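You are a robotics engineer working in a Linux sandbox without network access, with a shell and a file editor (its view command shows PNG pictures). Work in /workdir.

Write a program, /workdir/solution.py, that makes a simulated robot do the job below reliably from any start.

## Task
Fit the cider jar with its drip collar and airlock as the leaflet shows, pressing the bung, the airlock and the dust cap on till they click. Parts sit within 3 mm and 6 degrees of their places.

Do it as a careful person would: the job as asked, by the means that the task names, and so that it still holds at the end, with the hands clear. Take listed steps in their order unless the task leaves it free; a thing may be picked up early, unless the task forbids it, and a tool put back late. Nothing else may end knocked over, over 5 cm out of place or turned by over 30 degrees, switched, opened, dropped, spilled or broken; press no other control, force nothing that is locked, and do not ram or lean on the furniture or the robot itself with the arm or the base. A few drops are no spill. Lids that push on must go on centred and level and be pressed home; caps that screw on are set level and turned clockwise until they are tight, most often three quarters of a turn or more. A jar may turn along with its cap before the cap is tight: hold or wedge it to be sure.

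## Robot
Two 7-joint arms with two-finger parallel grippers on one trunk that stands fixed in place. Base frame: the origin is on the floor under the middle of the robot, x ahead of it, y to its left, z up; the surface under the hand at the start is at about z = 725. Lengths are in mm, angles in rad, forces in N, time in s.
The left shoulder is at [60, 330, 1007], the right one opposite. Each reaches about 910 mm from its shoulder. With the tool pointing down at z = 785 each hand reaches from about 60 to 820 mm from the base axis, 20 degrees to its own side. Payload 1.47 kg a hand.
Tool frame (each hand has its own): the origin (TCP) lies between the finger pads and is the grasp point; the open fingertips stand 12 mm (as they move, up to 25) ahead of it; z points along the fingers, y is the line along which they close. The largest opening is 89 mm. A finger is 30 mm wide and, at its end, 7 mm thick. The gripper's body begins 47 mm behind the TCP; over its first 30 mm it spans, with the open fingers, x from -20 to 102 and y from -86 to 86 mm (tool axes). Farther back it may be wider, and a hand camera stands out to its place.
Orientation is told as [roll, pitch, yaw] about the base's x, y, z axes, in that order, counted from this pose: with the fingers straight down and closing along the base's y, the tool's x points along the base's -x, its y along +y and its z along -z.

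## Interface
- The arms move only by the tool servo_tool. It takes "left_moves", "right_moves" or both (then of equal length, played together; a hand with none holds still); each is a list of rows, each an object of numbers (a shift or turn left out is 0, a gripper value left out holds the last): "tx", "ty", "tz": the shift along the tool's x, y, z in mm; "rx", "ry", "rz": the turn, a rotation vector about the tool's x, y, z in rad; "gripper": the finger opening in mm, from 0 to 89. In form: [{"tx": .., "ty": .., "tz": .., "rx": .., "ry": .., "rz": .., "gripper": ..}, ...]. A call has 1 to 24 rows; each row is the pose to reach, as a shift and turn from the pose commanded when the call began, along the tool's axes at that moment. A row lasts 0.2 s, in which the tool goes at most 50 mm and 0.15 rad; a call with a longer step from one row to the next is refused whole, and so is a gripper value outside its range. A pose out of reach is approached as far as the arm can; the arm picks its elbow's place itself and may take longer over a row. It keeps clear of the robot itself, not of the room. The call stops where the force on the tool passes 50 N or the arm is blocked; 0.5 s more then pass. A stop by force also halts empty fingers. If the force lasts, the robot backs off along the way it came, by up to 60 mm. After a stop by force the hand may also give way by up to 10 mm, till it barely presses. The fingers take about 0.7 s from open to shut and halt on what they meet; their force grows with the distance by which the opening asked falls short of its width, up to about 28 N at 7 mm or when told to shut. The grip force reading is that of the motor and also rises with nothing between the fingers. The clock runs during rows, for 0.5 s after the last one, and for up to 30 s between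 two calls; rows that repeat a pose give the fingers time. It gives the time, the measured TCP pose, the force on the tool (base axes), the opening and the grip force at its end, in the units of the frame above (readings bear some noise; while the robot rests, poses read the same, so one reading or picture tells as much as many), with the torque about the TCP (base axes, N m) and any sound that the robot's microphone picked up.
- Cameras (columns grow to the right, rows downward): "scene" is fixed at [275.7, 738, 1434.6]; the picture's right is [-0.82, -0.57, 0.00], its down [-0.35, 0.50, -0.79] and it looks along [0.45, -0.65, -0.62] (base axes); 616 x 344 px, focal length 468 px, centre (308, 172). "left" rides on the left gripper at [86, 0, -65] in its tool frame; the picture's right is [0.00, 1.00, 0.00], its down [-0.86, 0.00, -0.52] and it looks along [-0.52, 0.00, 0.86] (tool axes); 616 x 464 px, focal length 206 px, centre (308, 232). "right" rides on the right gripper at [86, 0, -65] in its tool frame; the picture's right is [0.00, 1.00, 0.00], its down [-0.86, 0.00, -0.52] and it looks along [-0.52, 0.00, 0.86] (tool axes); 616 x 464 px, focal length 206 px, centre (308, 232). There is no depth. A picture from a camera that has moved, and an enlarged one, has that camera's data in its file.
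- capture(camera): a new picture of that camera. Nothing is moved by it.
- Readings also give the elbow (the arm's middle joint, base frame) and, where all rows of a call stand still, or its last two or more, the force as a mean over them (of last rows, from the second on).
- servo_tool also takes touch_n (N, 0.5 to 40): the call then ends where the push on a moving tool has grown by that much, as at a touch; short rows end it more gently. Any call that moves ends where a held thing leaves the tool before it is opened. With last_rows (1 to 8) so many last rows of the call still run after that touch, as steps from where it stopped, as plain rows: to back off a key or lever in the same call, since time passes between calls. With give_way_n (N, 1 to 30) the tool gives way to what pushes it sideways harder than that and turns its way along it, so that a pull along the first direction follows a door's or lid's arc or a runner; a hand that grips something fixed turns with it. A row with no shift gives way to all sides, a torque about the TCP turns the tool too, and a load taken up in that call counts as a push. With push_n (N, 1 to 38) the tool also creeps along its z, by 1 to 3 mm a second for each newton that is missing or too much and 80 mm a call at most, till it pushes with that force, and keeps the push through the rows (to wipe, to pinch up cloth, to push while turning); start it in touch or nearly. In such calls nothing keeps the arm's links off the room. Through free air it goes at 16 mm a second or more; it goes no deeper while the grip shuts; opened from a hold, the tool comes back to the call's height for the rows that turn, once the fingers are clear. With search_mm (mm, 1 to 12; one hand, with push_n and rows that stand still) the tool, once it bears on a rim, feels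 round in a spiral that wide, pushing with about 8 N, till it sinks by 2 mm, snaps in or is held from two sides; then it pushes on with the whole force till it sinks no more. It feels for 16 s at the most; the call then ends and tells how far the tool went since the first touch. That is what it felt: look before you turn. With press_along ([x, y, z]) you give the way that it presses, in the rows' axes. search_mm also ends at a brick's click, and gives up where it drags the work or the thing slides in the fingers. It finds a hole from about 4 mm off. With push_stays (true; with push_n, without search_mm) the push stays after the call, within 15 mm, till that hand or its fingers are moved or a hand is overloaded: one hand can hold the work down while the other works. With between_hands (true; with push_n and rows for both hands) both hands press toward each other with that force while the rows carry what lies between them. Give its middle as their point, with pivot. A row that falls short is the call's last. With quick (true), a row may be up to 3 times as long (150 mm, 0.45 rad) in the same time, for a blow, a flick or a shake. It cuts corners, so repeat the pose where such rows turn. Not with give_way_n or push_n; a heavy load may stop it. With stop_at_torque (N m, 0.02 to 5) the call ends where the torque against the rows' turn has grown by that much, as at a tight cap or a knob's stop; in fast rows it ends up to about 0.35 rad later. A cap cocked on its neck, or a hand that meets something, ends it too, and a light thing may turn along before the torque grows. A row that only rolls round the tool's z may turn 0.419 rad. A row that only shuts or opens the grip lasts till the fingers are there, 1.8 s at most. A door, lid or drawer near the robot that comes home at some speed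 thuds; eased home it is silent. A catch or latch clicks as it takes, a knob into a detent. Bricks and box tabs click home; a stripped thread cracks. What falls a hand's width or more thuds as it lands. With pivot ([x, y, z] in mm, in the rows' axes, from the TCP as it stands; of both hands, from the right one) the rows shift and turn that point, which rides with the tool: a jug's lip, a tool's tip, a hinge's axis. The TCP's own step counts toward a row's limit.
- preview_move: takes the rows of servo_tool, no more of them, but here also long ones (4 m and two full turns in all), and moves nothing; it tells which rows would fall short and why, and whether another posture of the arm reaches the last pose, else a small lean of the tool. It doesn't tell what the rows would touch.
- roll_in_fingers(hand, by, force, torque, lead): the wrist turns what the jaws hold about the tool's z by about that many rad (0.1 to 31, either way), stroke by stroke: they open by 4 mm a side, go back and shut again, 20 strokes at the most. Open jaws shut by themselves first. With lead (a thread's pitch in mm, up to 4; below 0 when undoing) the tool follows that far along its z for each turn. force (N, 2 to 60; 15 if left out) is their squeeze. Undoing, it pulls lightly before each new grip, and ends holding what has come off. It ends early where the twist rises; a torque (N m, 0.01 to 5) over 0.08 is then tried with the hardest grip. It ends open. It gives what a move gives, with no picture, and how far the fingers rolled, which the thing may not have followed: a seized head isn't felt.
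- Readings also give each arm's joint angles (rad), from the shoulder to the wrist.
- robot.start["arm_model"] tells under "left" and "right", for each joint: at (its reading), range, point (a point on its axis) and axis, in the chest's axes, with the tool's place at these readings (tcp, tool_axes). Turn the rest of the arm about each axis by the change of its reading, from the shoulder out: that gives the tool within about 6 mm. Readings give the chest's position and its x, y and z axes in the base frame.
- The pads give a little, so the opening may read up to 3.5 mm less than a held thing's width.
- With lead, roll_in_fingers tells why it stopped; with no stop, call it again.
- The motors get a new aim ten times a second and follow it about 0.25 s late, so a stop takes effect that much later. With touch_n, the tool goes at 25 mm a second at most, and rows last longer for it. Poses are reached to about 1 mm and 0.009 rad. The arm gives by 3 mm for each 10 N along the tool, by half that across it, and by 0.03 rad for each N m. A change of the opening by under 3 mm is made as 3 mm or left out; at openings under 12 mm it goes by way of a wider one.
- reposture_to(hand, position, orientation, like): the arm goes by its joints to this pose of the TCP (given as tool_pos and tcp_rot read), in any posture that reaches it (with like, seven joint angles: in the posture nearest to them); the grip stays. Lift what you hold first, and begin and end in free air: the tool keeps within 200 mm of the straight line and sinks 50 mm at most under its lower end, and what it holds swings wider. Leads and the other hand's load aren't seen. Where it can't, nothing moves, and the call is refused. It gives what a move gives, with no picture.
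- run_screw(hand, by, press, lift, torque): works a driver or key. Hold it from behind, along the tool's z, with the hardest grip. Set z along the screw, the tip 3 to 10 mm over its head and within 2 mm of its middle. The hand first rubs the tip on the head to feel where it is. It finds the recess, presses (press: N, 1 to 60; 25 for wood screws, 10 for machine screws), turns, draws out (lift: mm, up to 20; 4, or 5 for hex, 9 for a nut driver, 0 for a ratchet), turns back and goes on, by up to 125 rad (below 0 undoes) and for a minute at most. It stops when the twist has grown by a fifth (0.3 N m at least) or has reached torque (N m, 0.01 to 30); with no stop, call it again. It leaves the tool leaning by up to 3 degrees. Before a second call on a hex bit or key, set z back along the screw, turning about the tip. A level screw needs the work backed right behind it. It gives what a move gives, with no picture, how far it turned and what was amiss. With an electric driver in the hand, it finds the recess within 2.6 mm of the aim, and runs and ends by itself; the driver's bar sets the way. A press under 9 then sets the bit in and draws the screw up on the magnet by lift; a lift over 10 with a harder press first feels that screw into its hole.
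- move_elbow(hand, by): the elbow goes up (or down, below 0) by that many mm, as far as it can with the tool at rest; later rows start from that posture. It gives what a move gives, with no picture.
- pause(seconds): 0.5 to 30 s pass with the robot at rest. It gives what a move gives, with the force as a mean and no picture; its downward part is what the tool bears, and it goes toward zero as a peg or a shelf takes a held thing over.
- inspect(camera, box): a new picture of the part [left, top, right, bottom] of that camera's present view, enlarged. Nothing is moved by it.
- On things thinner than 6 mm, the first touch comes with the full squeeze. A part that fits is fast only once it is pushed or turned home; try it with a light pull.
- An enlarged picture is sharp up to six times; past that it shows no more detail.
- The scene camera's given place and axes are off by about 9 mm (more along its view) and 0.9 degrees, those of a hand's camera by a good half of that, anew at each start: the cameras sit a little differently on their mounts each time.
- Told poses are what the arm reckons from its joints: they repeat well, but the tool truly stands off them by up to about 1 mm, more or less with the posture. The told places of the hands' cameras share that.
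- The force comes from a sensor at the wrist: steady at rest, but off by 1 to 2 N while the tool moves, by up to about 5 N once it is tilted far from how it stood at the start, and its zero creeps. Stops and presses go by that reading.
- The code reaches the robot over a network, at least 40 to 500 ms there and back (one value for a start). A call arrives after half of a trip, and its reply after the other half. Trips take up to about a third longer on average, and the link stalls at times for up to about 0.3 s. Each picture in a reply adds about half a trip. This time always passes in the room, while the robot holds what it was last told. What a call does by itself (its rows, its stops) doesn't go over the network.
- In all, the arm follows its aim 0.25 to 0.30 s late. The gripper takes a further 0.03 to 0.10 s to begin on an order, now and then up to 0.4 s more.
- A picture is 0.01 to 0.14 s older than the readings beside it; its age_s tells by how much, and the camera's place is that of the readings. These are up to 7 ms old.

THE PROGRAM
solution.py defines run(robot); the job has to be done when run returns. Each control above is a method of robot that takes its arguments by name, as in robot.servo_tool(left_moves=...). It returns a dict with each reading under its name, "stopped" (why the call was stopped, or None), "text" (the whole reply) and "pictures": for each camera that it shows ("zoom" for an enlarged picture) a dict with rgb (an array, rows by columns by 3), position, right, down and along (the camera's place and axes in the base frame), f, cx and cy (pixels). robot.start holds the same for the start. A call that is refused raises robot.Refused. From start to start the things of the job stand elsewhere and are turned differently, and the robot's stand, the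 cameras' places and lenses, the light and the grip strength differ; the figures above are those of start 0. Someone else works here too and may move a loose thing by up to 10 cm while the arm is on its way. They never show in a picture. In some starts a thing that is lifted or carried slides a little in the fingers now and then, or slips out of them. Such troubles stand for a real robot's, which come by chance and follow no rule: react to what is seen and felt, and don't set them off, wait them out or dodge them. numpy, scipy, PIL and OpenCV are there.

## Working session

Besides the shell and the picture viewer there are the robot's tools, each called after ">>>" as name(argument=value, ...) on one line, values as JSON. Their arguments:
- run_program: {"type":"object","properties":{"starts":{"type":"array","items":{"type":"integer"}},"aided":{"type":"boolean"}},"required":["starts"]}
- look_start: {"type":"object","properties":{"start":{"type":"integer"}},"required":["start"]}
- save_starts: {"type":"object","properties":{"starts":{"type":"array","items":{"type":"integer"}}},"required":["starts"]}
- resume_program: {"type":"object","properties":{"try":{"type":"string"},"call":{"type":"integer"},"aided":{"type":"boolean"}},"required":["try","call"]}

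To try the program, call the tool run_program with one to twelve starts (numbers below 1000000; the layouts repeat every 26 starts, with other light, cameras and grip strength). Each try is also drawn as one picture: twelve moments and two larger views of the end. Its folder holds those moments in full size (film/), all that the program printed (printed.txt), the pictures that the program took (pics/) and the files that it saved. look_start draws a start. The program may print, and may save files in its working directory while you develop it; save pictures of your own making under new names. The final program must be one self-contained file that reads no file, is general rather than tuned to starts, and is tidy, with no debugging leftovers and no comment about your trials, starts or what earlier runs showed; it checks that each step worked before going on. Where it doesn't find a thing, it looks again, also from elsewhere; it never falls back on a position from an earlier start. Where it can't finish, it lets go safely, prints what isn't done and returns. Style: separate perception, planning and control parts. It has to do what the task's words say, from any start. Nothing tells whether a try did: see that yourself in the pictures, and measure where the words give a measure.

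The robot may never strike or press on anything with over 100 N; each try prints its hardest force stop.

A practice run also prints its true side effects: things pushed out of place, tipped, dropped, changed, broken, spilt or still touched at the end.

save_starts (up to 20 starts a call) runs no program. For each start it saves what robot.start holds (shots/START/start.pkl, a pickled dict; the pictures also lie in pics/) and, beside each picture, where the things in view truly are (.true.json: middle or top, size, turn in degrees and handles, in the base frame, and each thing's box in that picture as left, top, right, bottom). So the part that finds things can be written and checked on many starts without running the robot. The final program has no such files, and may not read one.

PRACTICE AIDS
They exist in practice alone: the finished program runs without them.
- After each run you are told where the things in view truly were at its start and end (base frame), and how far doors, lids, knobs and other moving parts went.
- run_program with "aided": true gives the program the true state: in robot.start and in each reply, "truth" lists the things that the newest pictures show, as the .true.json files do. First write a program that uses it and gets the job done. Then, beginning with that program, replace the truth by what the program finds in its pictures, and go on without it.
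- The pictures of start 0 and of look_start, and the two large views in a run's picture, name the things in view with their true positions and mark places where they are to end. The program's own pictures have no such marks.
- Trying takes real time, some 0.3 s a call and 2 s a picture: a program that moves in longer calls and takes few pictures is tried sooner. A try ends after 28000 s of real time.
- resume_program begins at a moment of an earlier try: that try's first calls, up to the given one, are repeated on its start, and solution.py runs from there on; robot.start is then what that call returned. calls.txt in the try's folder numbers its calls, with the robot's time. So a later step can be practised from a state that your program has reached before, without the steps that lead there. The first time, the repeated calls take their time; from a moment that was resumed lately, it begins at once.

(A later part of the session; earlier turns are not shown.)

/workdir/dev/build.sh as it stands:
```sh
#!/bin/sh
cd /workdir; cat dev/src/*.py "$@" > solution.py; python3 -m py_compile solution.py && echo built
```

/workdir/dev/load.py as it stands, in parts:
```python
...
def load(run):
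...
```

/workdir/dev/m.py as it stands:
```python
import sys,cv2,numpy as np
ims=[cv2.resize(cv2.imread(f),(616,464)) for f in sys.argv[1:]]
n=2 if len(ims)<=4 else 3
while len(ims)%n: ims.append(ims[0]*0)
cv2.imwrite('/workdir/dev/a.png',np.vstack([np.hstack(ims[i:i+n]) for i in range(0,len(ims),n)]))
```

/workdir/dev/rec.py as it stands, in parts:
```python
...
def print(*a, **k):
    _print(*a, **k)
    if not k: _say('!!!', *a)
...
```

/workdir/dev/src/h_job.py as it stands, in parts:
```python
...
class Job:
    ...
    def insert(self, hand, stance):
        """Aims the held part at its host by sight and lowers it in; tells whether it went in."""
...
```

```bash
cd /workdir; cut -c1-150 runs/065_start1053/trace.txt | tail -60; dev/build.sh; cp solution.py dev/clean_v3.py
```

```text
  2 look_round t=386 real 5
  4       grip left 25.0 -> 25.2 0.0
  6       grip left 70.0 -> 69.4 0.1
  7 calibrate True [ 91.38  -0.08 -64.79]
 10       grip right 25.0 -> 24.8 0.1
 12       grip right 70.0 -> 70.0 0.0
 13 calibrate True [ 79.73   0.69 -64.9 ]
 40     recognise_jar cider jar [529.56 352.32 807.5 ] [0. 0. 1.] sup 0.70 n 354 ev 89  ERR [0.56 0.32 0.5 ] 1.4s
 40 find_on_jar dust cap t=443 real 84
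 41       grip left 70.0 -> 69.4 0.1
 43     recognise_on_jar dust cap [529.82 352.93 957.08] [0.01 0.   1.  ] sup 0.81 n 175 ev 63  ERR [0.82 0.93 1.08] 0.2s
 43 reseat dust cap t=448 real 91
 46       grip right 70.0 -> 70.0 0.0
 58     fit_freely dust cap [529.06 351.32 955.55] [-0.01  0.    1.  ] sup 0.87 n 154 ev 64  ERR [ 0.06 -0.68 -0.45] 0.3s
 60       grip right 28.0 -> 36.7 22.3
 61       nudge [0. 0. 0.]  at [522.23 341.24 925.77] F [1.4  0.95 4.07]
 62       nudge [0.  0.  1.5]  at [522.23 341.34 925.77] F [ 0.37  0.37 -1.71]
 63       nudge [0.08 0.08 1.5 ]  at [522.23 341.34 925.87] F [ 0.63  0.65 -6.46]
 64       nudge [0.14 0.14 1.5 ]  at [522.33 341.34 925.87] F [  0.61   0.75 -10.94]
 65       nudge [0.13 0.17 1.5 ]  at [522.33 341.34 925.87] F [  1.13   1.47 -12.9 ]
 66     << pop 
 66       nudge [0.25 0.32 1.5 ]  at [522.13 341.94 932.57] F [-0.41 -1.09 -1.01]
 67       nudge [-0.09 -0.24  1.5 ]  at [522.03 341.74 935.17] F [ 0.49 -0.06 -0.42]
 68       nudge [ 0.11 -0.01  1.5 ]  at [521.93 341.84 935.97] F [ 0.48  0.   -0.63]
 69       nudge [0.11 0.   1.5 ]  at [522.33 341.74 937.97] F [ 0.4   0.06 -0.85]
 70       nudge [0. 0. 0.]  at [522.33 341.74 937.97] F [ 0.4   0.04 -0.89]
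 72       nudge [0. 0. 0.]  at [523.13 342.24 937.97] F [ 0.54  0.11 -0.64]
 73       nudge [-0.13 -0.19 -1.5 ] [0.6 1.2 0.6] at [523.43 341.54 935.77] F [-0.09  0.07  0.07]
 74       nudge [-0.15 -0.17 -1.5 ] [1.2 1.2 0.6] at [522.53 341.24 934.67] F [-0.04 -0.1   0.19]
 75       nudge [-0.14 -0.21 -1.5 ] [1.2 1.2 0.6] at [522.43 341.04 933.57] F [-0.05 -0.19  0.01]
 76       nudge [-0.14 -0.23 -1.5 ] [1.2 1.2 0.6] at [522.54 340.64 931.67] F [-0.22  0.04  0.21]
 77       nudge [-0.18 -0.18 -1.5 ] [-3.5 -0.7  0.2] at [522.43 340.74 930.47] F [-0.15 -0.02  0.52]
 78       nudge [-0.16 -0.19 -1.5 ] [-1.7 -0.6  0.1] at [522.44 340.84 930.26] F [-0.34 -0.36  3.38]
 79       nudge [-0.2  -0.26 -1.5 ] [-1.7 -3.1 -0.3] at [522.54 340.94 930.26] F [-0.53 -0.63  4.65]
 80       nudge [-0.24 -0.32 -1.5 ] [-2.9 -2.6  0. ] at [522.03 340.75 930.26] F [0.42 0.58 5.95]
 81       nudge [-0.04 -0.06 -1.5 ] [ 4.3 -2.6  0.3] at [522.13 340.85 930.27] F [-0.9  -0.97  7.07]
 82       nudge [-0.33 -0.4  -1.5 ] [ 4.3 -2.   0.2] at [522.04 340.45 930.16] F [0.13 0.66 8.36]
 83       nudge [-0.1  -0.04 -1.5 ] [-1.7 -5.  -1.6] at [522.03 340.55 930.16] F [0.73 0.15 9.04]
 84       nudge [ 0.03 -0.15 -1.5 ] [-1.1 -3.4 -1.1] at [522.03 340.55 930.16] F [ 0.33  0.52 10.45]
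 85       nudge [-0.06 -0.07 -1.5 ] [-1.7 -3.9 -1.4] at [521.84 340.74 930.17] F [ 0.23  1.11 11.19]
 86       nudge [-0.08  0.06 -1.5 ] [-1.9 -2.4  2. ] at [522.03 340.75 930.17] F [ 0.23  0.54 12.86]
 87       nudge [-0.08 -0.07 -1.5 ] [ 3.7 -1.7 -0.5] at [522.13 340.65 930.17] F [-0.44 -0.01 13.89]
 88       nudge [-0.22 -0.19 -1.5 ] [ 2.5 -1.7 -0.4] at [521.94 340.64 930.17] F [ 1.13  1.41 15.1 ]
 89       nudge [ 0.12  0.12 -1.5 ] [-1.8 -2.   1.3] at [521.84 340.64 930.06] F [ 1.06  1.22 16.09]
 90       nudge [ 0.11  0.08 -1.5 ] [-2.4 -2.7  1.3] at [521.93 340.75 930.07] F [-0.05 -0.25 17.96]
 91       nudge [-0.14 -0.24 -1.5 ] [ 3.7 -0.9  0.6] at [521.93 340.74 930.07] F [ 0.62  0.63 18.35]
 92       nudge [ 0.09  0.06 -0.6 ] [-1.7  0.3  0.8] at [521.93 340.74 930.07] F [ 0.41  0.08 19.27]
 93       nudge [ 0.04 -0.06 -0.6 ] [-1.7 -0.9  0.8] at [521.94 340.74 930.07] F [ 0.43  0.1  19.32]
 94       nudge [ 0.04 -0.05 -0.6 ] [-3.5 -0.9  0.7] at [522.03 340.45 929.86] F [ 0.06 -0.78 20.31]
 95     << snap 
 95       nudge [-0.04 -0.25 -0.6 ] [ 3.1 -3.9 -3.1] at [522.03 341.05 929.06] F [ 0.53  0.45 20.77]
 96       nudge [ 0.44  0.89 11.  ] [ 1.1 17.9 -1.1] at [522.23 341.14 929.17] F [ 0.34  0.75 11.57]
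 97       grip right 70.0 -> 69.7 0.2
 98 find_on_jar dust cap right t=536 real 264
 99     recognise_on_jar dust cap [529.22 351.37 958.78] [-0. -0.  1.] sup 0.91 n 175 ev 81  ERR [-0.78 -0.63 -1.22] 0.4s
 99 finish t=536 real 265
103 ['snap', 'snap', 'snap', 'pop', 'snap', 'pop', 'snap'] ['drip collar', 'bung', 'airlock', 'float', 'dust cap']
built
```

>>> run_program(starts=[1064,1065,1066,1067,1068,1069,1070,1071,1072,1073,1074,1075])

```text
start 1064: the program ran to its end; ended at 396 s after 258 calls; force stops 0; side effects: none; picture: runs/066_start1064/film.png
truly, at the start (base frame, mm): cider jar middle [540.0, 208.0, 807.0], turned -97.0 degrees; drip collar middle [679.0, 424.0, 733.0], turned 46.0 degrees; float middle [642.0, -173.0, 745.0], turned -21.0 degrees; bung middle [704.0, 148.0, 742.0], turned -129.0 degrees; airlock middle [627.0, 19.0, 743.0], turned -51.0 degrees; dust cap middle [811.0, -4.0, 732.0], turned -71.0 degrees; airlock holder middle [740.0, -90.0, 739.0], turned -90.0 degrees
truly, at the end (base frame, mm): cider jar middle [540.0, 208.0, 807.0], turned -97.0 degrees; drip collar middle [540.0, 208.0, 871.0], turned 12.0 degrees; float middle [540.0, 209.0, 932.0], turned 14.0 degrees; bung middle [540.0, 208.0, 892.0], turned -118.0 degrees; airlock middle [540.0, 208.0, 922.0], turned -124.0 degrees; dust cap middle [540.0, 208.0, 960.0], turned -38.0 degrees
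All parts are fitted.

start 1065: the program ran to its end; ended at 457 s after 325 calls; force stops 0; side effects: none; picture: runs/066_start1065/film.png
truly, at the start (base frame, mm): cider jar middle [472.0, 65.0, 807.0], turned -131.0 degrees; drip collar middle [593.0, 356.0, 733.0], turned 72.0 degrees; float middle [795.0, 105.0, 745.0], turned -164.0 degrees; bung middle [625.0, 142.0, 742.0], turned 119.0 degrees; airlock middle [656.0, 68.0, 743.0], turned -118.0 degrees; dust cap middle [452.0, -231.0, 732.0], turned 111.0 degrees; airlock holder middle [690.0, -90.0, 739.0], turned -90.0 degrees
truly, at the end (base frame, mm): cider jar middle [473.0, 65.0, 807.0], turned -131.0 degrees; drip collar middle [473.0, 64.0, 871.0], turned 27.0 degrees; float middle [472.0, 65.0, 932.0], turned 156.0 degrees; bung middle [473.0, 65.0, 892.0], turned 96.0 degrees; airlock middle [473.0, 65.0, 922.0], turned 146.0 degrees; dust cap middle [473.0, 65.0, 960.0], turned 133.0 degrees
float: it is not where it was
All parts are fitted.

start 1066: the program ran to its end; ended at 503 s after 279 calls; force stops 0; side effects: none; picture: runs/066_start1066/film.png
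truly, at the start (base frame, mm): cider jar middle [676.0, 97.0, 807.0], turned -148.0 degrees; drip collar middle [602.0, 303.0, 733.0], turned 111.0 degrees; float middle [674.0, -53.0, 745.0], turned -167.0 degrees; bung middle [473.0, 170.0, 742.0], turned 153.0 degrees; airlock middle [808.0, -71.0, 743.0], turned -52.0 degrees; dust cap middle [521.0, -37.0, 732.0], turned 164.0 degrees
truly, at the end (base frame, mm): cider jar middle [676.0, 97.0, 807.0], turned -148.0 degrees; drip collar middle [677.0, 97.0, 871.0], turned 89.0 degrees; float middle [676.0, 97.0, 932.0], turned -144.0 degrees; bung middle [676.0, 97.0, 892.0], turned 151.0 degrees; airlock middle [676.0, 97.0, 922.0], turned -146.0 degrees; dust cap middle [676.0, 97.0, 960.0], turned 164.0 degrees
All parts are fitted.

start 1067: the program ran to its end; ended at 540 s after 366 calls; force stops 0; side effects: none; picture: runs/066_start1067/film.png
truly, at the start (base frame, mm): cider jar middle [644.0, 212.0, 807.0], turned 99.0 degrees; drip collar middle [713.0, 380.0, 733.0], turned 141.0 degrees; float middle [543.0, 84.0, 745.0], turned 51.0 degrees; bung middle [620.0, 380.0, 742.0], turned 159.0 degrees; airlock middle [845.0, 178.0, 743.0], turned 3.0 degrees; dust cap middle [645.0, -163.0, 732.0], turned 24.0 degrees
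truly, at the end (base frame, mm): cider jar middle [644.0, 212.0, 807.0], turned 99.0 degrees; drip collar middle [645.0, 212.0, 871.0], turned 129.0 degrees; float middle [645.0, 211.0, 932.0], turned 52.0 degrees; bung middle [644.0, 212.0, 892.0], turned 148.0 degrees; airlock middle [644.0, 212.0, 922.0], turned 101.0 degrees; dust cap middle [644.0, 212.0, 960.0], turned 58.0 degrees
All parts are fitted.

start 1068: the program ran to its end; ended at 342 s after 255 calls; force stops 0; side effects: none; picture: runs/066_start1068/film.png
truly, at the start (base frame, mm): cider jar middle [694.0, 134.0, 807.0], turned -89.0 degrees; drip collar middle [828.0, 378.0, 733.0], turned -22.0 degrees; float middle [656.0, 280.0, 745.0], turned 27.0 degrees; bung middle [720.0, 358.0, 742.0], turned 178.0 degrees; airlock middle [500.0, 198.0, 743.0], turned 114.0 degrees; dust cap middle [824.0, 186.0, 732.0], turned 130.0 degrees
truly, at the end (base frame, mm): cider jar middle [694.0, 134.0, 807.0], turned -89.0 degrees; drip collar middle [694.0, 134.0, 871.0], turned -33.0 degrees; float middle [694.0, 134.0, 932.0], turned 28.0 degrees; bung middle [694.0, 134.0, 892.0], turned 178.0 degrees; airlock middle [694.0, 134.0, 922.0], turned 156.0 degrees; dust cap middle [694.0, 134.0, 960.0], turned 175.0 degrees
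All parts are fitted.

start 1069: the program ran to its end; ended at 367 s after 248 calls; force stops 0; side effects: none; picture: runs/066_start1069/film.png
truly, at the start (base frame, mm): cider jar middle [614.0, 153.0, 807.0], turned 143.0 degrees; drip collar middle [778.0, 345.0, 733.0], turned -169.0 degrees; float middle [841.0, 197.0, 745.0], turned 129.0 degrees; bung middle [672.0, 321.0, 742.0], turned 2.0 degrees; airlock middle [782.0, 265.0, 743.0], turned 4.0 degrees; dust cap middle [562.0, -135.0, 732.0], turned -3.0 degrees; airlock holder middle [790.0, 10.0, 739.0], turned -90.0 degrees
truly, at the end (base frame, mm): cider jar middle [614.0, 153.0, 807.0], turned 143.0 degrees; drip collar middle [614.0, 153.0, 871.0], turned 117.0 degrees; float middle [614.0, 153.0, 932.0], turned 141.0 degrees; bung middle [614.0, 153.0, 892.0], turned -21.0 degrees; airlock middle [614.0, 153.0, 922.0], turned 130.0 degrees; dust cap middle [614.0, 153.0, 960.0], turned 17.0 degrees
All parts are fitted.

start 1070: the program ran to its end; ended at 399 s after 257 calls; force stops 0; side effects: none; picture: runs/066_start1070/film.png
truly, at the start (base frame, mm): cider jar middle [573.0, 118.0, 807.0], turned 101.0 degrees; drip collar middle [656.0, 299.0, 733.0], turned 95.0 degrees; float middle [547.0, -34.0, 745.0], turned -20.0 degrees; bung middle [716.0, 48.0, 742.0], turned -105.0 degrees; airlock middle [833.0, 53.0, 743.0], turned -47.0 degrees; dust cap middle [494.0, -207.0, 732.0], turned 77.0 degrees
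truly, at the end (base frame, mm): cider jar middle [574.0, 118.0, 807.0], turned 101.0 degrees; drip collar middle [574.0, 117.0, 871.0], turned 72.0 degrees; float middle [573.0, 118.0, 932.0], turned -19.0 degrees; bung middle [574.0, 118.0, 892.0], turned -105.0 degrees; airlock middle [574.0, 118.0, 922.0], turned 158.0 degrees; dust cap middle [574.0, 118.0, 960.0], turned 111.0 degrees
All parts are fitted.

start 1071: the program ran to its end; ended at 445 s after 293 calls; force stops 0; side effects: none; picture: runs/066_start1071/film.png
truly, at the start (base frame, mm): cider jar middle [657.0, 174.0, 807.0], turned -87.0 degrees; drip collar middle [729.0, 496.0, 733.0], turned 57.0 degrees; float middle [507.0, 54.0, 745.0], turned 16.0 degrees; bung middle [707.0, 357.0, 742.0], turned -89.0 degrees; airlock middle [798.0, -51.0, 743.0], turned -64.0 degrees; dust cap middle [599.0, 26.0, 732.0], turned -175.0 degrees
truly, at the end (base frame, mm): cider jar middle [657.0, 174.0, 807.0], turned -87.0 degrees; drip collar middle [658.0, 173.0, 871.0], turned 35.0 degrees; float middle [657.0, 174.0, 932.0], turned 37.0 degrees; bung middle [657.0, 174.0, 892.0], turned 178.0 degrees; airlock middle [657.0, 174.0, 922.0], turned -100.0 degrees; dust cap middle [657.0, 174.0, 960.0], turned -163.0 degrees
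bung: it is not where it was
All parts are fitted.

start 1072: the program ran to its end; ended at 399 s after 284 calls; force stops 0; side effects: none; picture: runs/066_start1072/film.png
truly, at the start (base frame, mm): cider jar middle [502.0, 208.0, 807.0], turned -35.0 degrees; drip collar middle [695.0, 376.0, 733.0], turned -25.0 degrees; float middle [614.0, -56.0, 745.0], turned -10.0 degrees; bung middle [644.0, 242.0, 742.0], turned -6.0 degrees; airlock middle [587.0, -245.0, 743.0], turned 88.0 degrees; dust cap middle [781.0, -90.0, 732.0], turned 24.0 degrees
truly, at the end (base frame, mm): cider jar middle [502.0, 208.0, 807.0], turned -35.0 degrees; drip collar middle [503.0, 208.0, 871.0], turned -78.0 degrees; float middle [503.0, 208.0, 932.0], turned 13.0 degrees; bung middle [502.0, 208.0, 892.0], turned -17.0 degrees; airlock middle [502.0, 208.0, 922.0], turned -134.0 degrees; dust cap middle [502.0, 208.0, 960.0], turned 92.0 degrees
drip collar: the fingers met something on the way to it
All parts are fitted.

start 1073: the program ran to its end; ended at 384 s after 249 calls; force stops 0; side effects: none; picture: runs/066_start1073/film.png
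truly, at the start (base frame, mm): cider jar middle [569.0, -33.0, 807.0], turned -119.0 degrees; drip collar middle [559.0, 252.0, 733.0], turned -131.0 degrees; float middle [617.0, -190.0, 745.0], turned 29.0 degrees; bung middle [845.0, 188.0, 742.0], turned -130.0 degrees; airlock middle [651.0, 157.0, 743.0], turned -73.0 degrees; dust cap middle [835.0, -21.0, 732.0], turned 5.0 degrees
truly, at the end (base frame, mm): cider jar middle [569.0, -33.0, 807.0], turned -119.0 degrees; drip collar middle [569.0, -33.0, 871.0], turned -161.0 degrees; float middle [570.0, -32.0, 932.0], turned 31.0 degrees; bung middle [569.0, -33.0, 892.0], turned -152.0 degrees; airlock middle [569.0, -33.0, 922.0], turned 146.0 degrees; dust cap middle [569.0, -33.0, 960.0], turned 15.0 degrees
All parts are fitted.

start 1074: the program ran to its end; ended at 373 s after 250 calls; force stops 0; side effects: none; picture: runs/066_start1074/film.png
truly, at the start (base frame, mm): cider jar middle [599.0, 141.0, 807.0], turned 135.0 degrees; drip collar middle [764.0, 547.0, 733.0], turned -169.0 degrees; float middle [669.0, 349.0, 745.0], turned 159.0 degrees; bung middle [754.0, 338.0, 742.0], turned 135.0 degrees; airlock middle [663.0, -41.0, 743.0], turned -175.0 degrees; dust cap middle [771.0, -133.0, 732.0], turned 84.0 degrees
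truly, at the end (base frame, mm): cider jar middle [599.0, 141.0, 807.0], turned 135.0 degrees; drip collar middle [599.0, 141.0, 871.0], turned 147.0 degrees; float middle [599.0, 141.0, 932.0], turned 133.0 degrees; bung middle [599.0, 141.0, 892.0], turned 112.0 degrees; airlock middle [599.0, 141.0, 922.0], turned -140.0 degrees; dust cap middle [599.0, 141.0, 960.0], turned 117.0 degrees
All parts are fitted.

start 1075: the program ran to its end; ended at 401 s after 288 calls; force stops 0; side effects: none; picture: runs/066_start1075/film.png
truly, at the start (base frame, mm): cider jar middle [545.0, 86.0, 807.0], turned -153.0 degrees; drip collar middle [635.0, 367.0, 733.0], turned 136.0 degrees; float middle [640.0, -100.0, 745.0], turned -158.0 degrees; bung middle [731.0, 44.0, 742.0], turned 161.0 degrees; airlock middle [547.0, -71.0, 743.0], turned 19.0 degrees; dust cap middle [619.0, -253.0, 732.0], turned -12.0 degrees
truly, at the end (base frame, mm): cider jar middle [545.0, 86.0, 807.0], turned -153.0 degrees; drip collar middle [545.0, 86.0, 871.0], turned 114.0 degrees; float middle [545.0, 87.0, 932.0], turned -147.0 degrees; bung middle [545.0, 86.0, 892.0], turned 161.0 degrees; airlock middle [545.0, 86.0, 922.0], turned 157.0 degrees; dust cap middle [545.0, 86.0, 960.0], turned 22.0 degrees
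All parts are fitted.
```

View /workdir/runs/066_start1072/film.png

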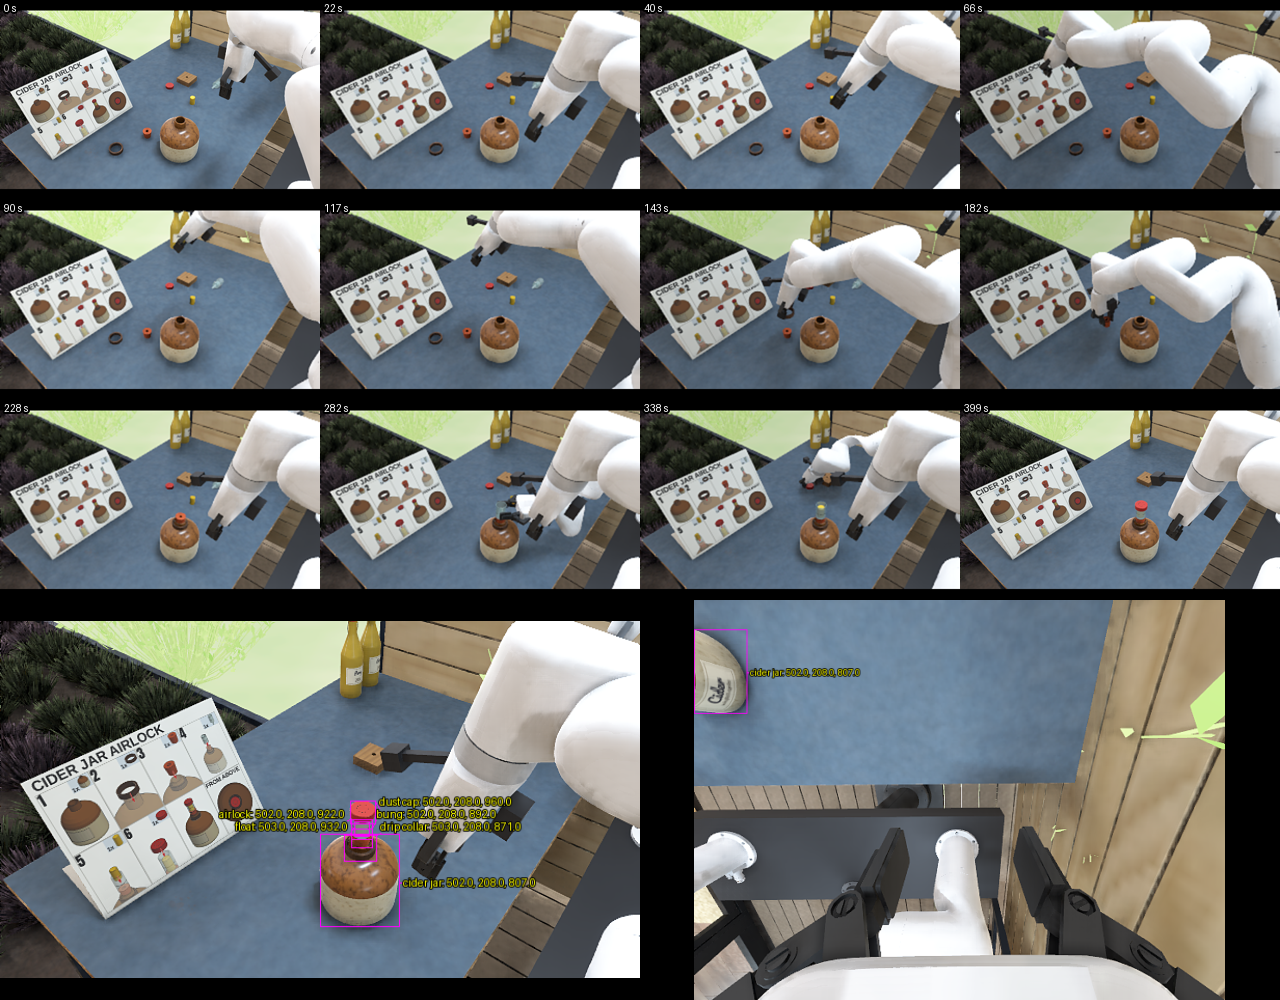

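```bash
cd /workdir; cat runs/066_start1072/printed.txt; sed -n 36,60p runs/066_start1072/calls.txt | cut -c1-220; ls runs/066_start1072/pics | grep png | head -40 | tr '\n' ' '; for d in runs/066_*; do echo -n "$d: "; grep -o "snap\|pop\|thud" $d/calls.txt | tr '\n' ' '; echo; done
```

```text
drip collar: the fingers met something on the way to it
All parts are fitted.
36 46.5 s reposture_to
37 46.6 s capture
38 48.9 s reposture_to
39 48.9 s capture
40 51.3 s reposture_to
41 53.5 s reposture_to
42 53.6 s capture
43 56.3 s reposture_to
44 57.6 s reposture_to
45 59.8 s reposture_to
46 61.2 s reposture_to
47 61.3 s inspect
48 64.1 s reposture_to
49 66.3 s reposture_to
50 66.3 s inspect
51 71.3 s servo_tool
52 72.5 s reposture_to
53 72.6 s inspect
54 76.7 s servo_tool
55 78.3 s servo_tool
56 80.0 s reposture_to
57 81.6 s reposture_to
58 81.7 s capture
59 83.3 s reposture_to
60 85.0 s reposture_to
000_left.png 000_right.png 000_scene.png 013_zoom.png 016_zoom.png 021_zoom.png 023_zoom.png 027_left.png 030_left.png 033_left.png 036_left.png 041_right.png 045_right.png 047_right.png 051_right.png 057_zoom.png 061_zoom.png 065_zoom.png 071_left.png 075_left.png 077_left.png 081_left.png 086_right.png 089_right.png 092_right.png 095_right.png 101_zoom.png 105_zoom.png 112_zoom.png 115_zoom.png 119_zoom.png 123_zoom.png 124_zoom.png 126_zoom.png 128_zoom.png 136_zoom.png 139_zoom.png 143_zoom.png 145_zoom.png 150_zoom.png runs/066_start1064: 
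runs/066_start1065: 
runs/066_start1066: 
runs/066_start1067: 
runs/066_start1068: 
runs/066_start1069: 
runs/066_start1070: 
runs/066_start1071: 
runs/066_start1072: 
runs/066_start1073: 
runs/066_start1074: 
runs/066_start1075: 
```

```bash
cd /workdir; p=runs/066_start1072/pics; python3 dev/m.py $p/061_zoom.png $p/065_zoom.png $p/101_zoom.png $p/105_zoom.png $p/112_zoom.png $p/115_zoom.png; ls runs/066_start1072/film; cat $p/065_zoom.json | head -40 | tr -d '\n '; echo; cat $p/112_zoom.json | tr -d '\n '
```

```text
00_0s.png
01_22s.png
02_40s.png
03_66s.png
04_90s.png
05_117s.png
06_143s.png
07_182s.png
08_228s.png
09_282s.png
10_338s.png
11_399s.png
{"position":[766.2,376.7,907.1],"right":[0.0027,-1.0,-0.0005],"down":[-0.962,-0.0027,0.2732],"along":[-0.2732,-0.0003,-0.962],"f":870.3,"cx":305.9,"cy":156.1,"age_s":0.047}
{"position":[788.7,388.8,906.2],"right":[0.7078,-0.7064,-0.0009],"down":[-0.6784,-0.6801,0.2779],"along":[-0.197,-0.1961,-0.9606],"f":870.3,"cx":303.8,"cy":156.1,"age_s":0.035}
```

View /workdir/dev/a.png

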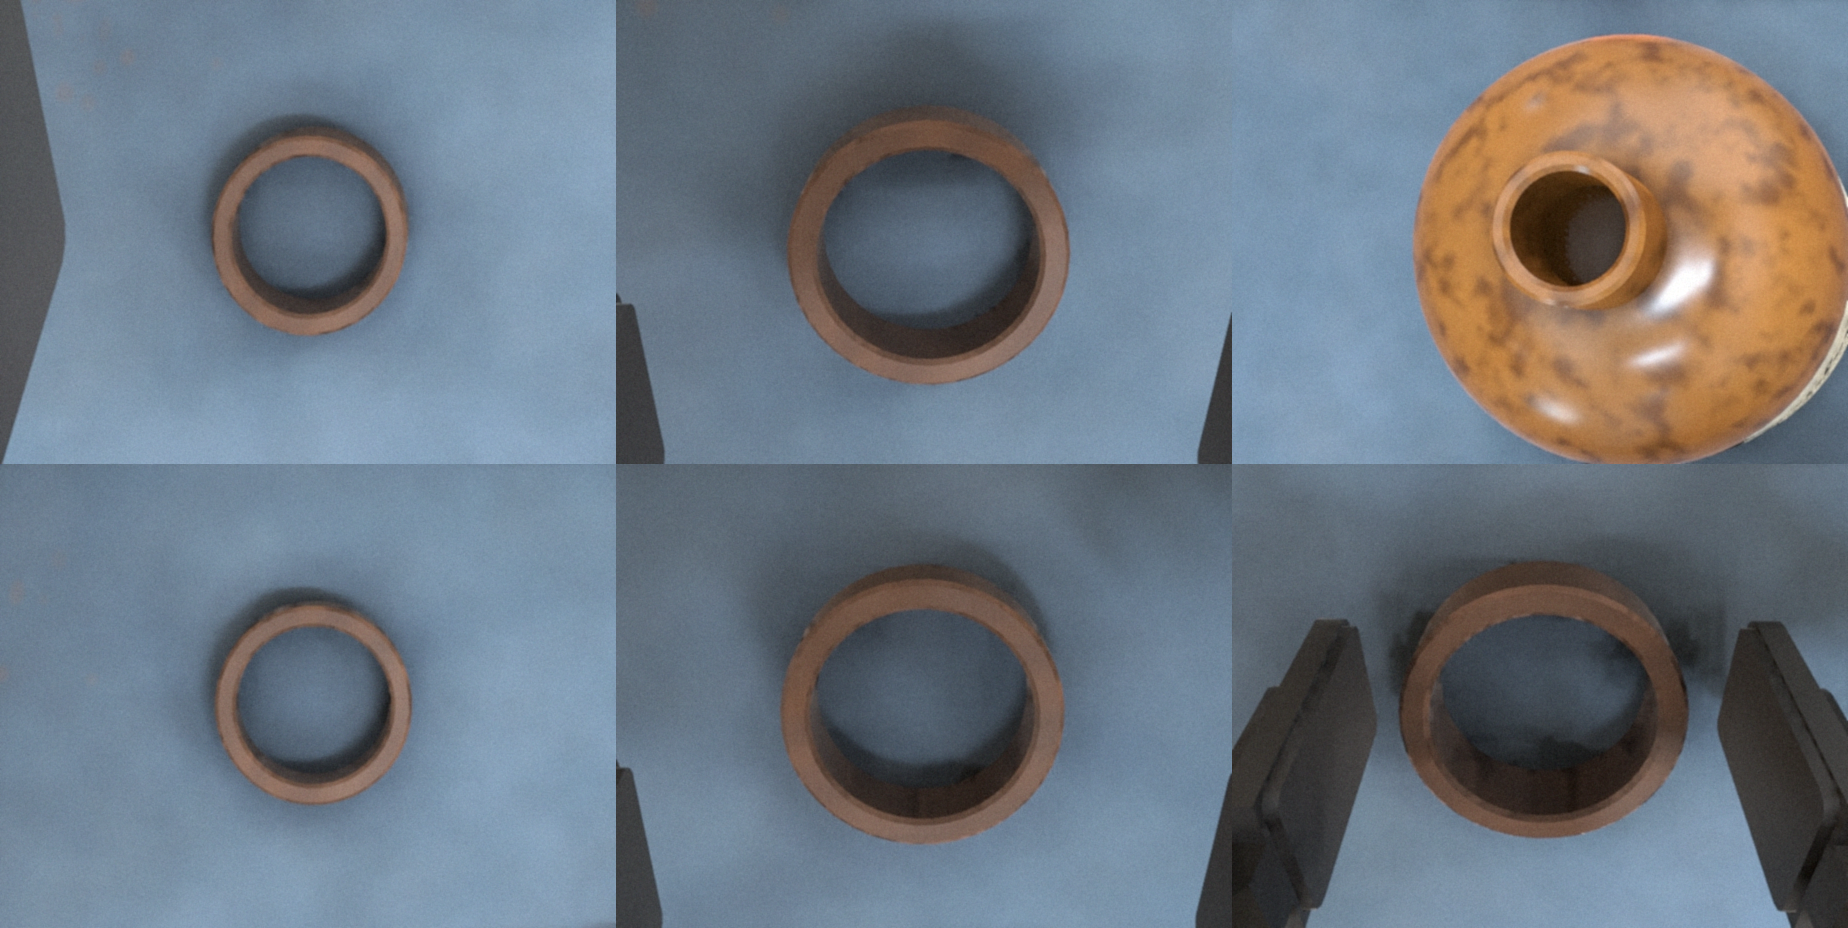

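>>> run_program(starts=[1076,1077,1078,1079,1080,1081,1082,1083,1084,1085,1086,1087])

```text
start 1076: the program ran to its end; ended at 383 s after 280 calls; force stops 0; side effects: none; picture: runs/067_start1076/film.png
truly, at the start (base frame, mm): cider jar middle [628.0, 193.0, 807.0], turned -80.0 degrees; drip collar middle [620.0, 481.0, 733.0], turned -37.0 degrees; float middle [599.0, 20.0, 745.0], turned 92.0 degrees; bung middle [679.0, 357.0, 742.0], turned -143.0 degrees; airlock middle [813.0, 190.0, 743.0], turned -110.0 degrees; dust cap middle [499.0, -14.0, 732.0], turned -177.0 degrees
truly, at the end (base frame, mm): cider jar middle [628.0, 193.0, 807.0], turned -80.0 degrees; drip collar middle [629.0, 193.0, 871.0], turned -60.0 degrees; float middle [630.0, 193.0, 932.0], turned 115.0 degrees; bung middle [628.0, 193.0, 892.0], turned -153.0 degrees; airlock middle [628.0, 193.0, 922.0], turned -145.0 degrees; dust cap middle [628.0, 193.0, 960.0], turned -155.0 degrees
All parts are fitted.

start 1077: the program ran to its end; ended at 513 s after 361 calls; force stops 0; side effects: none; picture: runs/067_start1077/film.png
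truly, at the start (base frame, mm): cider jar middle [485.0, 127.0, 807.0], turned -32.0 degrees; drip collar middle [652.0, 340.0, 733.0], turned -133.0 degrees; float middle [632.0, -87.0, 745.0], turned 164.0 degrees; bung middle [656.0, 85.0, 742.0], turned 98.0 degrees; airlock middle [831.0, -36.0, 743.0], turned -138.0 degrees; dust cap middle [623.0, -202.0, 732.0], turned -119.0 degrees; airlock holder middle [740.0, -140.0, 739.0], turned -90.0 degrees
truly, at the end (base frame, mm): cider jar middle [485.0, 127.0, 807.0], turned -32.0 degrees; drip collar middle [485.0, 127.0, 871.0], turned -164.0 degrees; float middle [485.0, 128.0, 932.0], turned -175.0 degrees; bung middle [485.0, 127.0, 892.0], turned 98.0 degrees; airlock middle [485.0, 127.0, 922.0], turned 168.0 degrees; dust cap middle [485.0, 127.0, 960.0], turned -96.0 degrees
drip collar: it is not where it was
All parts are fitted.

start 1078: the program ran to its end; ended at 359 s after 240 calls; force stops 0; side effects: none; picture: runs/067_start1078/film.png
truly, at the start (base frame, mm): cider jar middle [534.0, 156.0, 807.0], turned -23.0 degrees; drip collar middle [611.0, 311.0, 733.0], turned -3.0 degrees; float middle [770.0, 258.0, 745.0], turned 16.0 degrees; bung middle [649.0, 535.0, 742.0], turned -131.0 degrees; airlock middle [793.0, 159.0, 743.0], turned -109.0 degrees; dust cap middle [622.0, -148.0, 732.0], turned 89.0 degrees
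truly, at the end (base frame, mm): cider jar middle [534.0, 156.0, 807.0], turned -23.0 degrees; drip collar middle [534.0, 156.0, 871.0], turned -37.0 degrees; float middle [534.0, 157.0, 932.0], turned 4.0 degrees; bung middle [534.0, 156.0, 892.0], turned -176.0 degrees; airlock middle [534.0, 156.0, 922.0], turned -144.0 degrees; dust cap middle [534.0, 156.0, 960.0], turned 112.0 degrees
All parts are fitted.

start 1079: the program ran to its end; ended at 479 s after 278 calls; force stops 0; side effects: none; picture: runs/067_start1079/film.png
truly, at the start (base frame, mm): cider jar middle [529.0, 352.0, 807.0], turned 45.0 degrees; drip collar middle [705.0, 281.0, 733.0], turned -113.0 degrees; float middle [761.0, 29.0, 745.0], turned -105.0 degrees; bung middle [620.0, 166.0, 742.0], turned -69.0 degrees; airlock middle [679.0, 130.0, 743.0], turned -90.0 degrees; dust cap middle [524.0, -317.0, 732.0], turned -77.0 degrees; airlock holder middle [690.0, -90.0, 739.0], turned -90.0 degrees
truly, at the end (base frame, mm): cider jar middle [529.0, 352.0, 807.0], turned 45.0 degrees; drip collar middle [530.0, 353.0, 871.0], turned -171.0 degrees; float middle [529.0, 352.0, 932.0], turned -80.0 degrees; bung middle [529.0, 352.0, 892.0], turned -69.0 degrees; airlock middle [529.0, 352.0, 922.0], turned 169.0 degrees; dust cap middle [529.0, 352.0, 960.0], turned -20.0 degrees
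drip collar: the fingers met something on the way to it
All parts are fitted.

start 1080: the program ran to its end; ended at 375 s after 247 calls; force stops 0; side effects: none; picture: runs/067_start1080/film.png
truly, at the start (base frame, mm): cider jar middle [476.0, 131.0, 807.0], turned 151.0 degrees; drip collar middle [482.0, 299.0, 733.0], turned 105.0 degrees; float middle [676.0, 48.0, 745.0], turned -24.0 degrees; bung middle [504.0, 443.0, 742.0], turned 8.0 degrees; airlock middle [553.0, -152.0, 743.0], turned -110.0 degrees; dust cap middle [515.0, -44.0, 732.0], turned 53.0 degrees
truly, at the end (base frame, mm): cider jar middle [476.0, 131.0, 807.0], turned 151.0 degrees; drip collar middle [475.0, 131.0, 871.0], turned 81.0 degrees; float middle [476.0, 131.0, 932.0], turned -18.0 degrees; bung middle [476.0, 131.0, 892.0], turned -37.0 degrees; airlock middle [476.0, 131.0, 922.0], turned -113.0 degrees; dust cap middle [476.0, 131.0, 960.0], turned 65.0 degrees
All parts are fitted.

start 1081: the program ran to its end; ended at 400 s after 268 calls; force stops 0; side effects: none; picture: runs/067_start1081/film.png
truly, at the start (base frame, mm): cider jar middle [729.0, 155.0, 807.0], turned -16.0 degrees; drip collar middle [572.0, 176.0, 733.0], turned -95.0 degrees; float middle [544.0, 106.0, 745.0], turned 118.0 degrees; bung middle [832.0, -73.0, 742.0], turned 59.0 degrees; airlock middle [585.0, -115.0, 743.0], turned 83.0 degrees; dust cap middle [606.0, -242.0, 732.0], turned -76.0 degrees; airlock holder middle [740.0, -140.0, 739.0], turned -90.0 degrees
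truly, at the end (base frame, mm): cider jar middle [729.0, 155.0, 807.0], turned -16.0 degrees; drip collar middle [729.0, 155.0, 871.0], turned -39.0 degrees; float middle [730.0, 157.0, 932.0], turned 137.0 degrees; bung middle [729.0, 155.0, 892.0], turned 93.0 degrees; airlock middle [729.0, 155.0, 922.0], turned 156.0 degrees; dust cap middle [729.0, 155.0, 960.0], turned -43.0 degrees
All parts are fitted.

start 1082: the program ran to its end; ended at 471 s after 300 calls; force stops 0; side effects: none; picture: runs/067_start1082/film.png
truly, at the start (base frame, mm): cider jar middle [720.0, 137.0, 807.0], turned 165.0 degrees; drip collar middle [613.0, 407.0, 733.0], turned 127.0 degrees; float middle [640.0, -14.0, 745.0], turned 21.0 degrees; bung middle [860.0, -50.0, 742.0], turned 145.0 degrees; airlock middle [649.0, -139.0, 743.0], turned -140.0 degrees; dust cap middle [604.0, -244.0, 732.0], turned -41.0 degrees
truly, at the end (base frame, mm): cider jar middle [720.0, 137.0, 807.0], turned 165.0 degrees; drip collar middle [720.0, 137.0, 871.0], turned 111.0 degrees; float middle [720.0, 137.0, 932.0], turned 33.0 degrees; bung middle [720.0, 137.0, 892.0], turned 156.0 degrees; airlock middle [720.0, 137.0, 922.0], turned -147.0 degrees; dust cap middle [720.0, 137.0, 960.0], turned -7.0 degrees
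drip collar: the fingers met something on the way to it
All parts are fitted.

start 1083: the program ran to its end; ended at 471 s after 275 calls; force stops 0; side effects: none; picture: runs/067_start1083/film.png
truly, at the start (base frame, mm): cider jar middle [528.0, -9.0, 807.0], turned -152.0 degrees; drip collar middle [712.0, 320.0, 733.0], turned -63.0 degrees; float middle [838.0, 41.0, 745.0], turned 142.0 degrees; bung middle [633.0, 268.0, 742.0], turned 69.0 degrees; airlock middle [713.0, 57.0, 743.0], turned -68.0 degrees; dust cap middle [630.0, -219.0, 732.0], turned 101.0 degrees; airlock holder middle [740.0, -90.0, 739.0], turned -90.0 degrees
truly, at the end (base frame, mm): cider jar middle [528.0, -9.0, 807.0], turned -152.0 degrees; drip collar middle [528.0, -10.0, 871.0], turned -85.0 degrees; float middle [527.0, -11.0, 932.0], turned 133.0 degrees; bung middle [528.0, -9.0, 892.0], turned 35.0 degrees; airlock middle [528.0, -9.0, 922.0], turned 145.0 degrees; dust cap middle [528.0, -9.0, 960.0], turned 124.0 degrees
drip collar: it is not where it was
All parts are fitted.

start 1084: the program ran to its end; ended at 403 s after 284 calls; force stops 0; side effects: none; picture: runs/067_start1084/film.png
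truly, at the start (base frame, mm): cider jar middle [608.0, 20.0, 807.0], turned -172.0 degrees; drip collar middle [538.0, 212.0, 733.0], turned -179.0 degrees; float middle [793.0, -8.0, 745.0], turned -90.0 degrees; bung middle [609.0, 280.0, 742.0], turned -152.0 degrees; airlock middle [495.0, -191.0, 743.0], turned -179.0 degrees; dust cap middle [623.0, -367.0, 732.0], turned 162.0 degrees; airlock holder middle [690.0, -140.0, 739.0], turned -90.0 degrees
truly, at the end (base frame, mm): cider jar middle [608.0, 20.0, 807.0], turned -172.0 degrees; drip collar middle [609.0, 21.0, 871.0], turned 171.0 degrees; float middle [608.0, 21.0, 932.0], turned -82.0 degrees; bung middle [608.0, 20.0, 892.0], turned -163.0 degrees; airlock middle [608.0, 20.0, 922.0], turned -147.0 degrees; dust cap middle [608.0, 20.0, 960.0], turned -165.0 degrees
drip collar: the fingers met something on the way to it
All parts are fitted.

start 1085: the program ran to its end; ended at 427 s after 287 calls; force stops 0; side effects: none; picture: runs/067_start1085/film.png
truly, at the start (base frame, mm): cider jar middle [601.0, 282.0, 807.0], turned -44.0 degrees; drip collar middle [675.0, 51.0, 733.0], turned -148.0 degrees; float middle [716.0, -386.0, 745.0], turned -113.0 degrees; bung middle [508.0, 97.0, 742.0], turned 135.0 degrees; airlock middle [514.0, -196.0, 743.0], turned 143.0 degrees; dust cap middle [619.0, -140.0, 732.0], turned -149.0 degrees; airlock holder middle [690.0, -240.0, 739.0], turned -90.0 degrees
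truly, at the end (base frame, mm): cider jar middle [601.0, 282.0, 807.0], turned -44.0 degrees; drip collar middle [601.0, 282.0, 871.0], turned -125.0 degrees; float middle [600.0, 283.0, 932.0], turned -70.0 degrees; bung middle [601.0, 282.0, 892.0], turned 146.0 degrees; airlock middle [601.0, 282.0, 922.0], turned -134.0 degrees; dust cap middle [601.0, 282.0, 960.0], turned -116.0 degrees
All parts are fitted.

start 1086: the program ran to its end; ended at 382 s after 268 calls; force stops 0; side effects: none; picture: runs/067_start1086/film.png
truly, at the start (base frame, mm): cider jar middle [723.0, 385.0, 807.0], turned -161.0 degrees; drip collar middle [477.0, 387.0, 733.0], turned 151.0 degrees; float middle [589.0, -118.0, 745.0], turned 20.0 degrees; bung middle [599.0, 176.0, 742.0], turned -52.0 degrees; airlock middle [449.0, -104.0, 743.0], turned -26.0 degrees; dust cap middle [592.0, -237.0, 732.0], turned 66.0 degrees
truly, at the end (base frame, mm): cider jar middle [723.0, 385.0, 807.0], turned -161.0 degrees; drip collar middle [724.0, 385.0, 871.0], turned 151.0 degrees; float middle [724.0, 386.0, 932.0], turned 77.0 degrees; bung middle [723.0, 385.0, 892.0], turned -29.0 degrees; airlock middle [723.0, 385.0, 922.0], turned -179.0 degrees; dust cap middle [723.0, 385.0, 960.0], turned 111.0 degrees
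All parts are fitted.

start 1087: the program ran to its end; ended at 400 s after 275 calls; force stops 0; side effects: none; picture: runs/067_start1087/film.png
truly, at the start (base frame, mm): cider jar middle [514.0, -17.0, 807.0], turned -158.0 degrees; drip collar middle [682.0, 333.0, 733.0], turned -103.0 degrees; float middle [737.0, -56.0, 745.0], turned 47.0 degrees; bung middle [543.0, 245.0, 742.0], turned 51.0 degrees; airlock middle [470.0, -344.0, 743.0], turned 32.0 degrees; dust cap middle [581.0, -170.0, 732.0], turned 76.0 degrees; airlock holder middle [690.0, -190.0, 739.0], turned -90.0 degrees
truly, at the end (base frame, mm): cider jar middle [514.0, -17.0, 807.0], turned -158.0 degrees; drip collar middle [514.0, -17.0, 871.0], turned -136.0 degrees; float middle [514.0, -16.0, 932.0], turned 71.0 degrees; bung middle [514.0, -17.0, 892.0], turned 18.0 degrees; airlock middle [514.0, -17.0, 922.0], turned -147.0 degrees; dust cap middle [514.0, -17.0, 960.0], turned 89.0 degrees
All parts are fitted.
```

```bash
cd /workdir; cat > /tmp/c.py <<'E'
import sys,glob,json,numpy as np,cv2
sys.path.insert(0,'/workdir/dev')
files=[]
for s in ('067_start1079','067_start1082','067_start1084'):
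    z=sorted(glob.glob(f'runs/{s}/pics/*.png'))
    names=[f.split('/')[-1][:-4] for f in z]
    print(s,names[3:40])
    print(''.join(open(f'runs/{s}/calls.txt').readlines()[44:64]))
E
python3 /tmp/c.py
```

```text
067_start1079 ['014_zoom', '016_zoom', '021_zoom', '024_zoom', '027_left', '031_left', '034_left', '037_left', '042_right', '046_right', '048_right', '052_right', '057_zoom', '061_zoom', '065_zoom', '072_left', '076_left', '078_left', '082_left', '087_right', '091_right', '093_right', '097_right', '102_zoom', '103_zoom', '108_zoom', '111_zoom', '115_zoom', '120_zoom', '121_zoom', '123_zoom', '126_zoom', '133_zoom', '136_zoom', '140_zoom', '142_zoom', '147_zoom']
45 71.3 s reposture_to
46 71.6 s inspect
47 74.7 s reposture_to
48 76.5 s reposture_to
49 76.9 s inspect
50 82.4 s servo_tool
51 83.8 s reposture_to
52 84.1 s inspect
53 88.6 s servo_tool
54 90.5 s servo_tool
55 92.7 s reposture_to
56 94.6 s reposture_to
57 95.0 s capture
58 97.1 s reposture_to
59 99.7 s reposture_to
60 100.0 s capture
61 102.8 s reposture_to
62 103.2 s capture
63 105.3 s reposture_to
64 107.0 s reposture_to

067_start1082 ['014_zoom', '016_zoom', '021_zoom', '023_zoom', '027_left', '031_left', '033_left', '037_left', '042_right', '045_right', '048_right', '051_right', '055_zoom', '062_zoom', '066_zoom', '073_left', '076_left', '079_left', '082_left', '087_right', '091_right', '093_right', '097_right', '101_zoom', '107_zoom', '111_zoom', '113_zoom', '118_zoom', '122_zoom', '123_zoom', '125_zoom', '127_zoom', '135_zoom', '140_zoom', '144_zoom', '146_zoom', '151_zoom']
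45 62.3 s inspect
46 66.4 s reposture_to
47 68.2 s reposture_to
48 70.1 s reposture_to
49 72.7 s reposture_to
50 72.9 s inspect
51 78.5 s servo_tool
52 80.3 s reposture_to
53 80.6 s inspect
54 84.7 s servo_tool
55 86.4 s servo_tool
56 89.0 s reposture_to
57 90.7 s reposture_to
58 90.9 s capture
59 92.9 s reposture_to
60 95.4 s reposture_to
61 95.6 s capture
62 97.3 s reposture_to
63 97.5 s capture
64 100.2 s reposture_to

067_start1084 ['016_zoom', '018_zoom', '023_zoom', '025_zoom', '029_left', '033_left', '035_left', '039_left', '043_right', '047_right', '049_right', '053_right', '054_zoom', '060_zoom', '064_zoom', '071_left', '074_left', '077_left', '080_left', '085_right', '089_right', '091_right', '095_right', '099_zoom', '102_zoom', '110_zoom', '112_zoom', '117_zoom', '120_zoom', '121_zoom', '124_zoom', '126_zoom', '133_zoom', '139_zoom', '144_zoom', '146_zoom', '151_zoom']
45 57.3 s inspect
46 59.9 s reposture_to
47 61.2 s reposture_to
48 62.7 s reposture_to
49 64.7 s reposture_to
50 64.9 s inspect
51 68.3 s servo_tool
52 70.0 s reposture_to
53 70.1 s inspect
54 74.0 s servo_tool
55 75.6 s servo_tool
56 77.9 s reposture_to
57 79.3 s reposture_to
58 79.5 s capture
59 81.9 s reposture_to
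60 83.4 s reposture_to
61 83.6 s capture
62 85.1 s reposture_to
63 85.2 s capture
64 87.6 s reposture_to
```

```bash
cd /workdir; a=runs/067_start1079/pics; b=runs/067_start1082/pics; c=runs/067_start1084/pics; python3 dev/m.py $a/065_zoom.png $a/103_zoom.png $a/108_zoom.png $b/066_zoom.png $b/107_zoom.png $b/111_zoom.png $c/064_zoom.png $c/102_zoom.png $c/110_zoom.png; cat > /tmp/c.py <<'E'
import json,numpy as np,sys
for f in sys.argv[1:]:
    j=json.load(open(f+'.json'))
    d=np.array(j['along'])+np.array(j['right'])*(308-j['cx'])/j['f']+np.array(j['down'])*(240-j['cy'])/j['f']
    p=np.array(j['position']); print(f,(p+d*(735-p[2])/d[2]).round(0))
E
python3 /tmp/c.py $a/061_zoom $a/065_zoom $a/108_zoom $b/062_zoom $b/066_zoom $b/111_zoom $c/060_zoom $c/064_zoom $c/110_zoom
```

```text
runs/067_start1079/pics/061_zoom [710. 281. 735.]
runs/067_start1079/pics/065_zoom [712. 285. 735.]
runs/067_start1079/pics/108_zoom [693. 237. 735.]
runs/067_start1082/pics/062_zoom [599. 408. 735.]
runs/067_start1082/pics/066_zoom [609. 406. 735.]
runs/067_start1082/pics/111_zoom [614. 346. 735.]
runs/067_start1084/pics/060_zoom [537. 215. 735.]
runs/067_start1084/pics/064_zoom [542. 214. 735.]
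runs/067_start1084/pics/110_zoom [494. 172. 735.]
```

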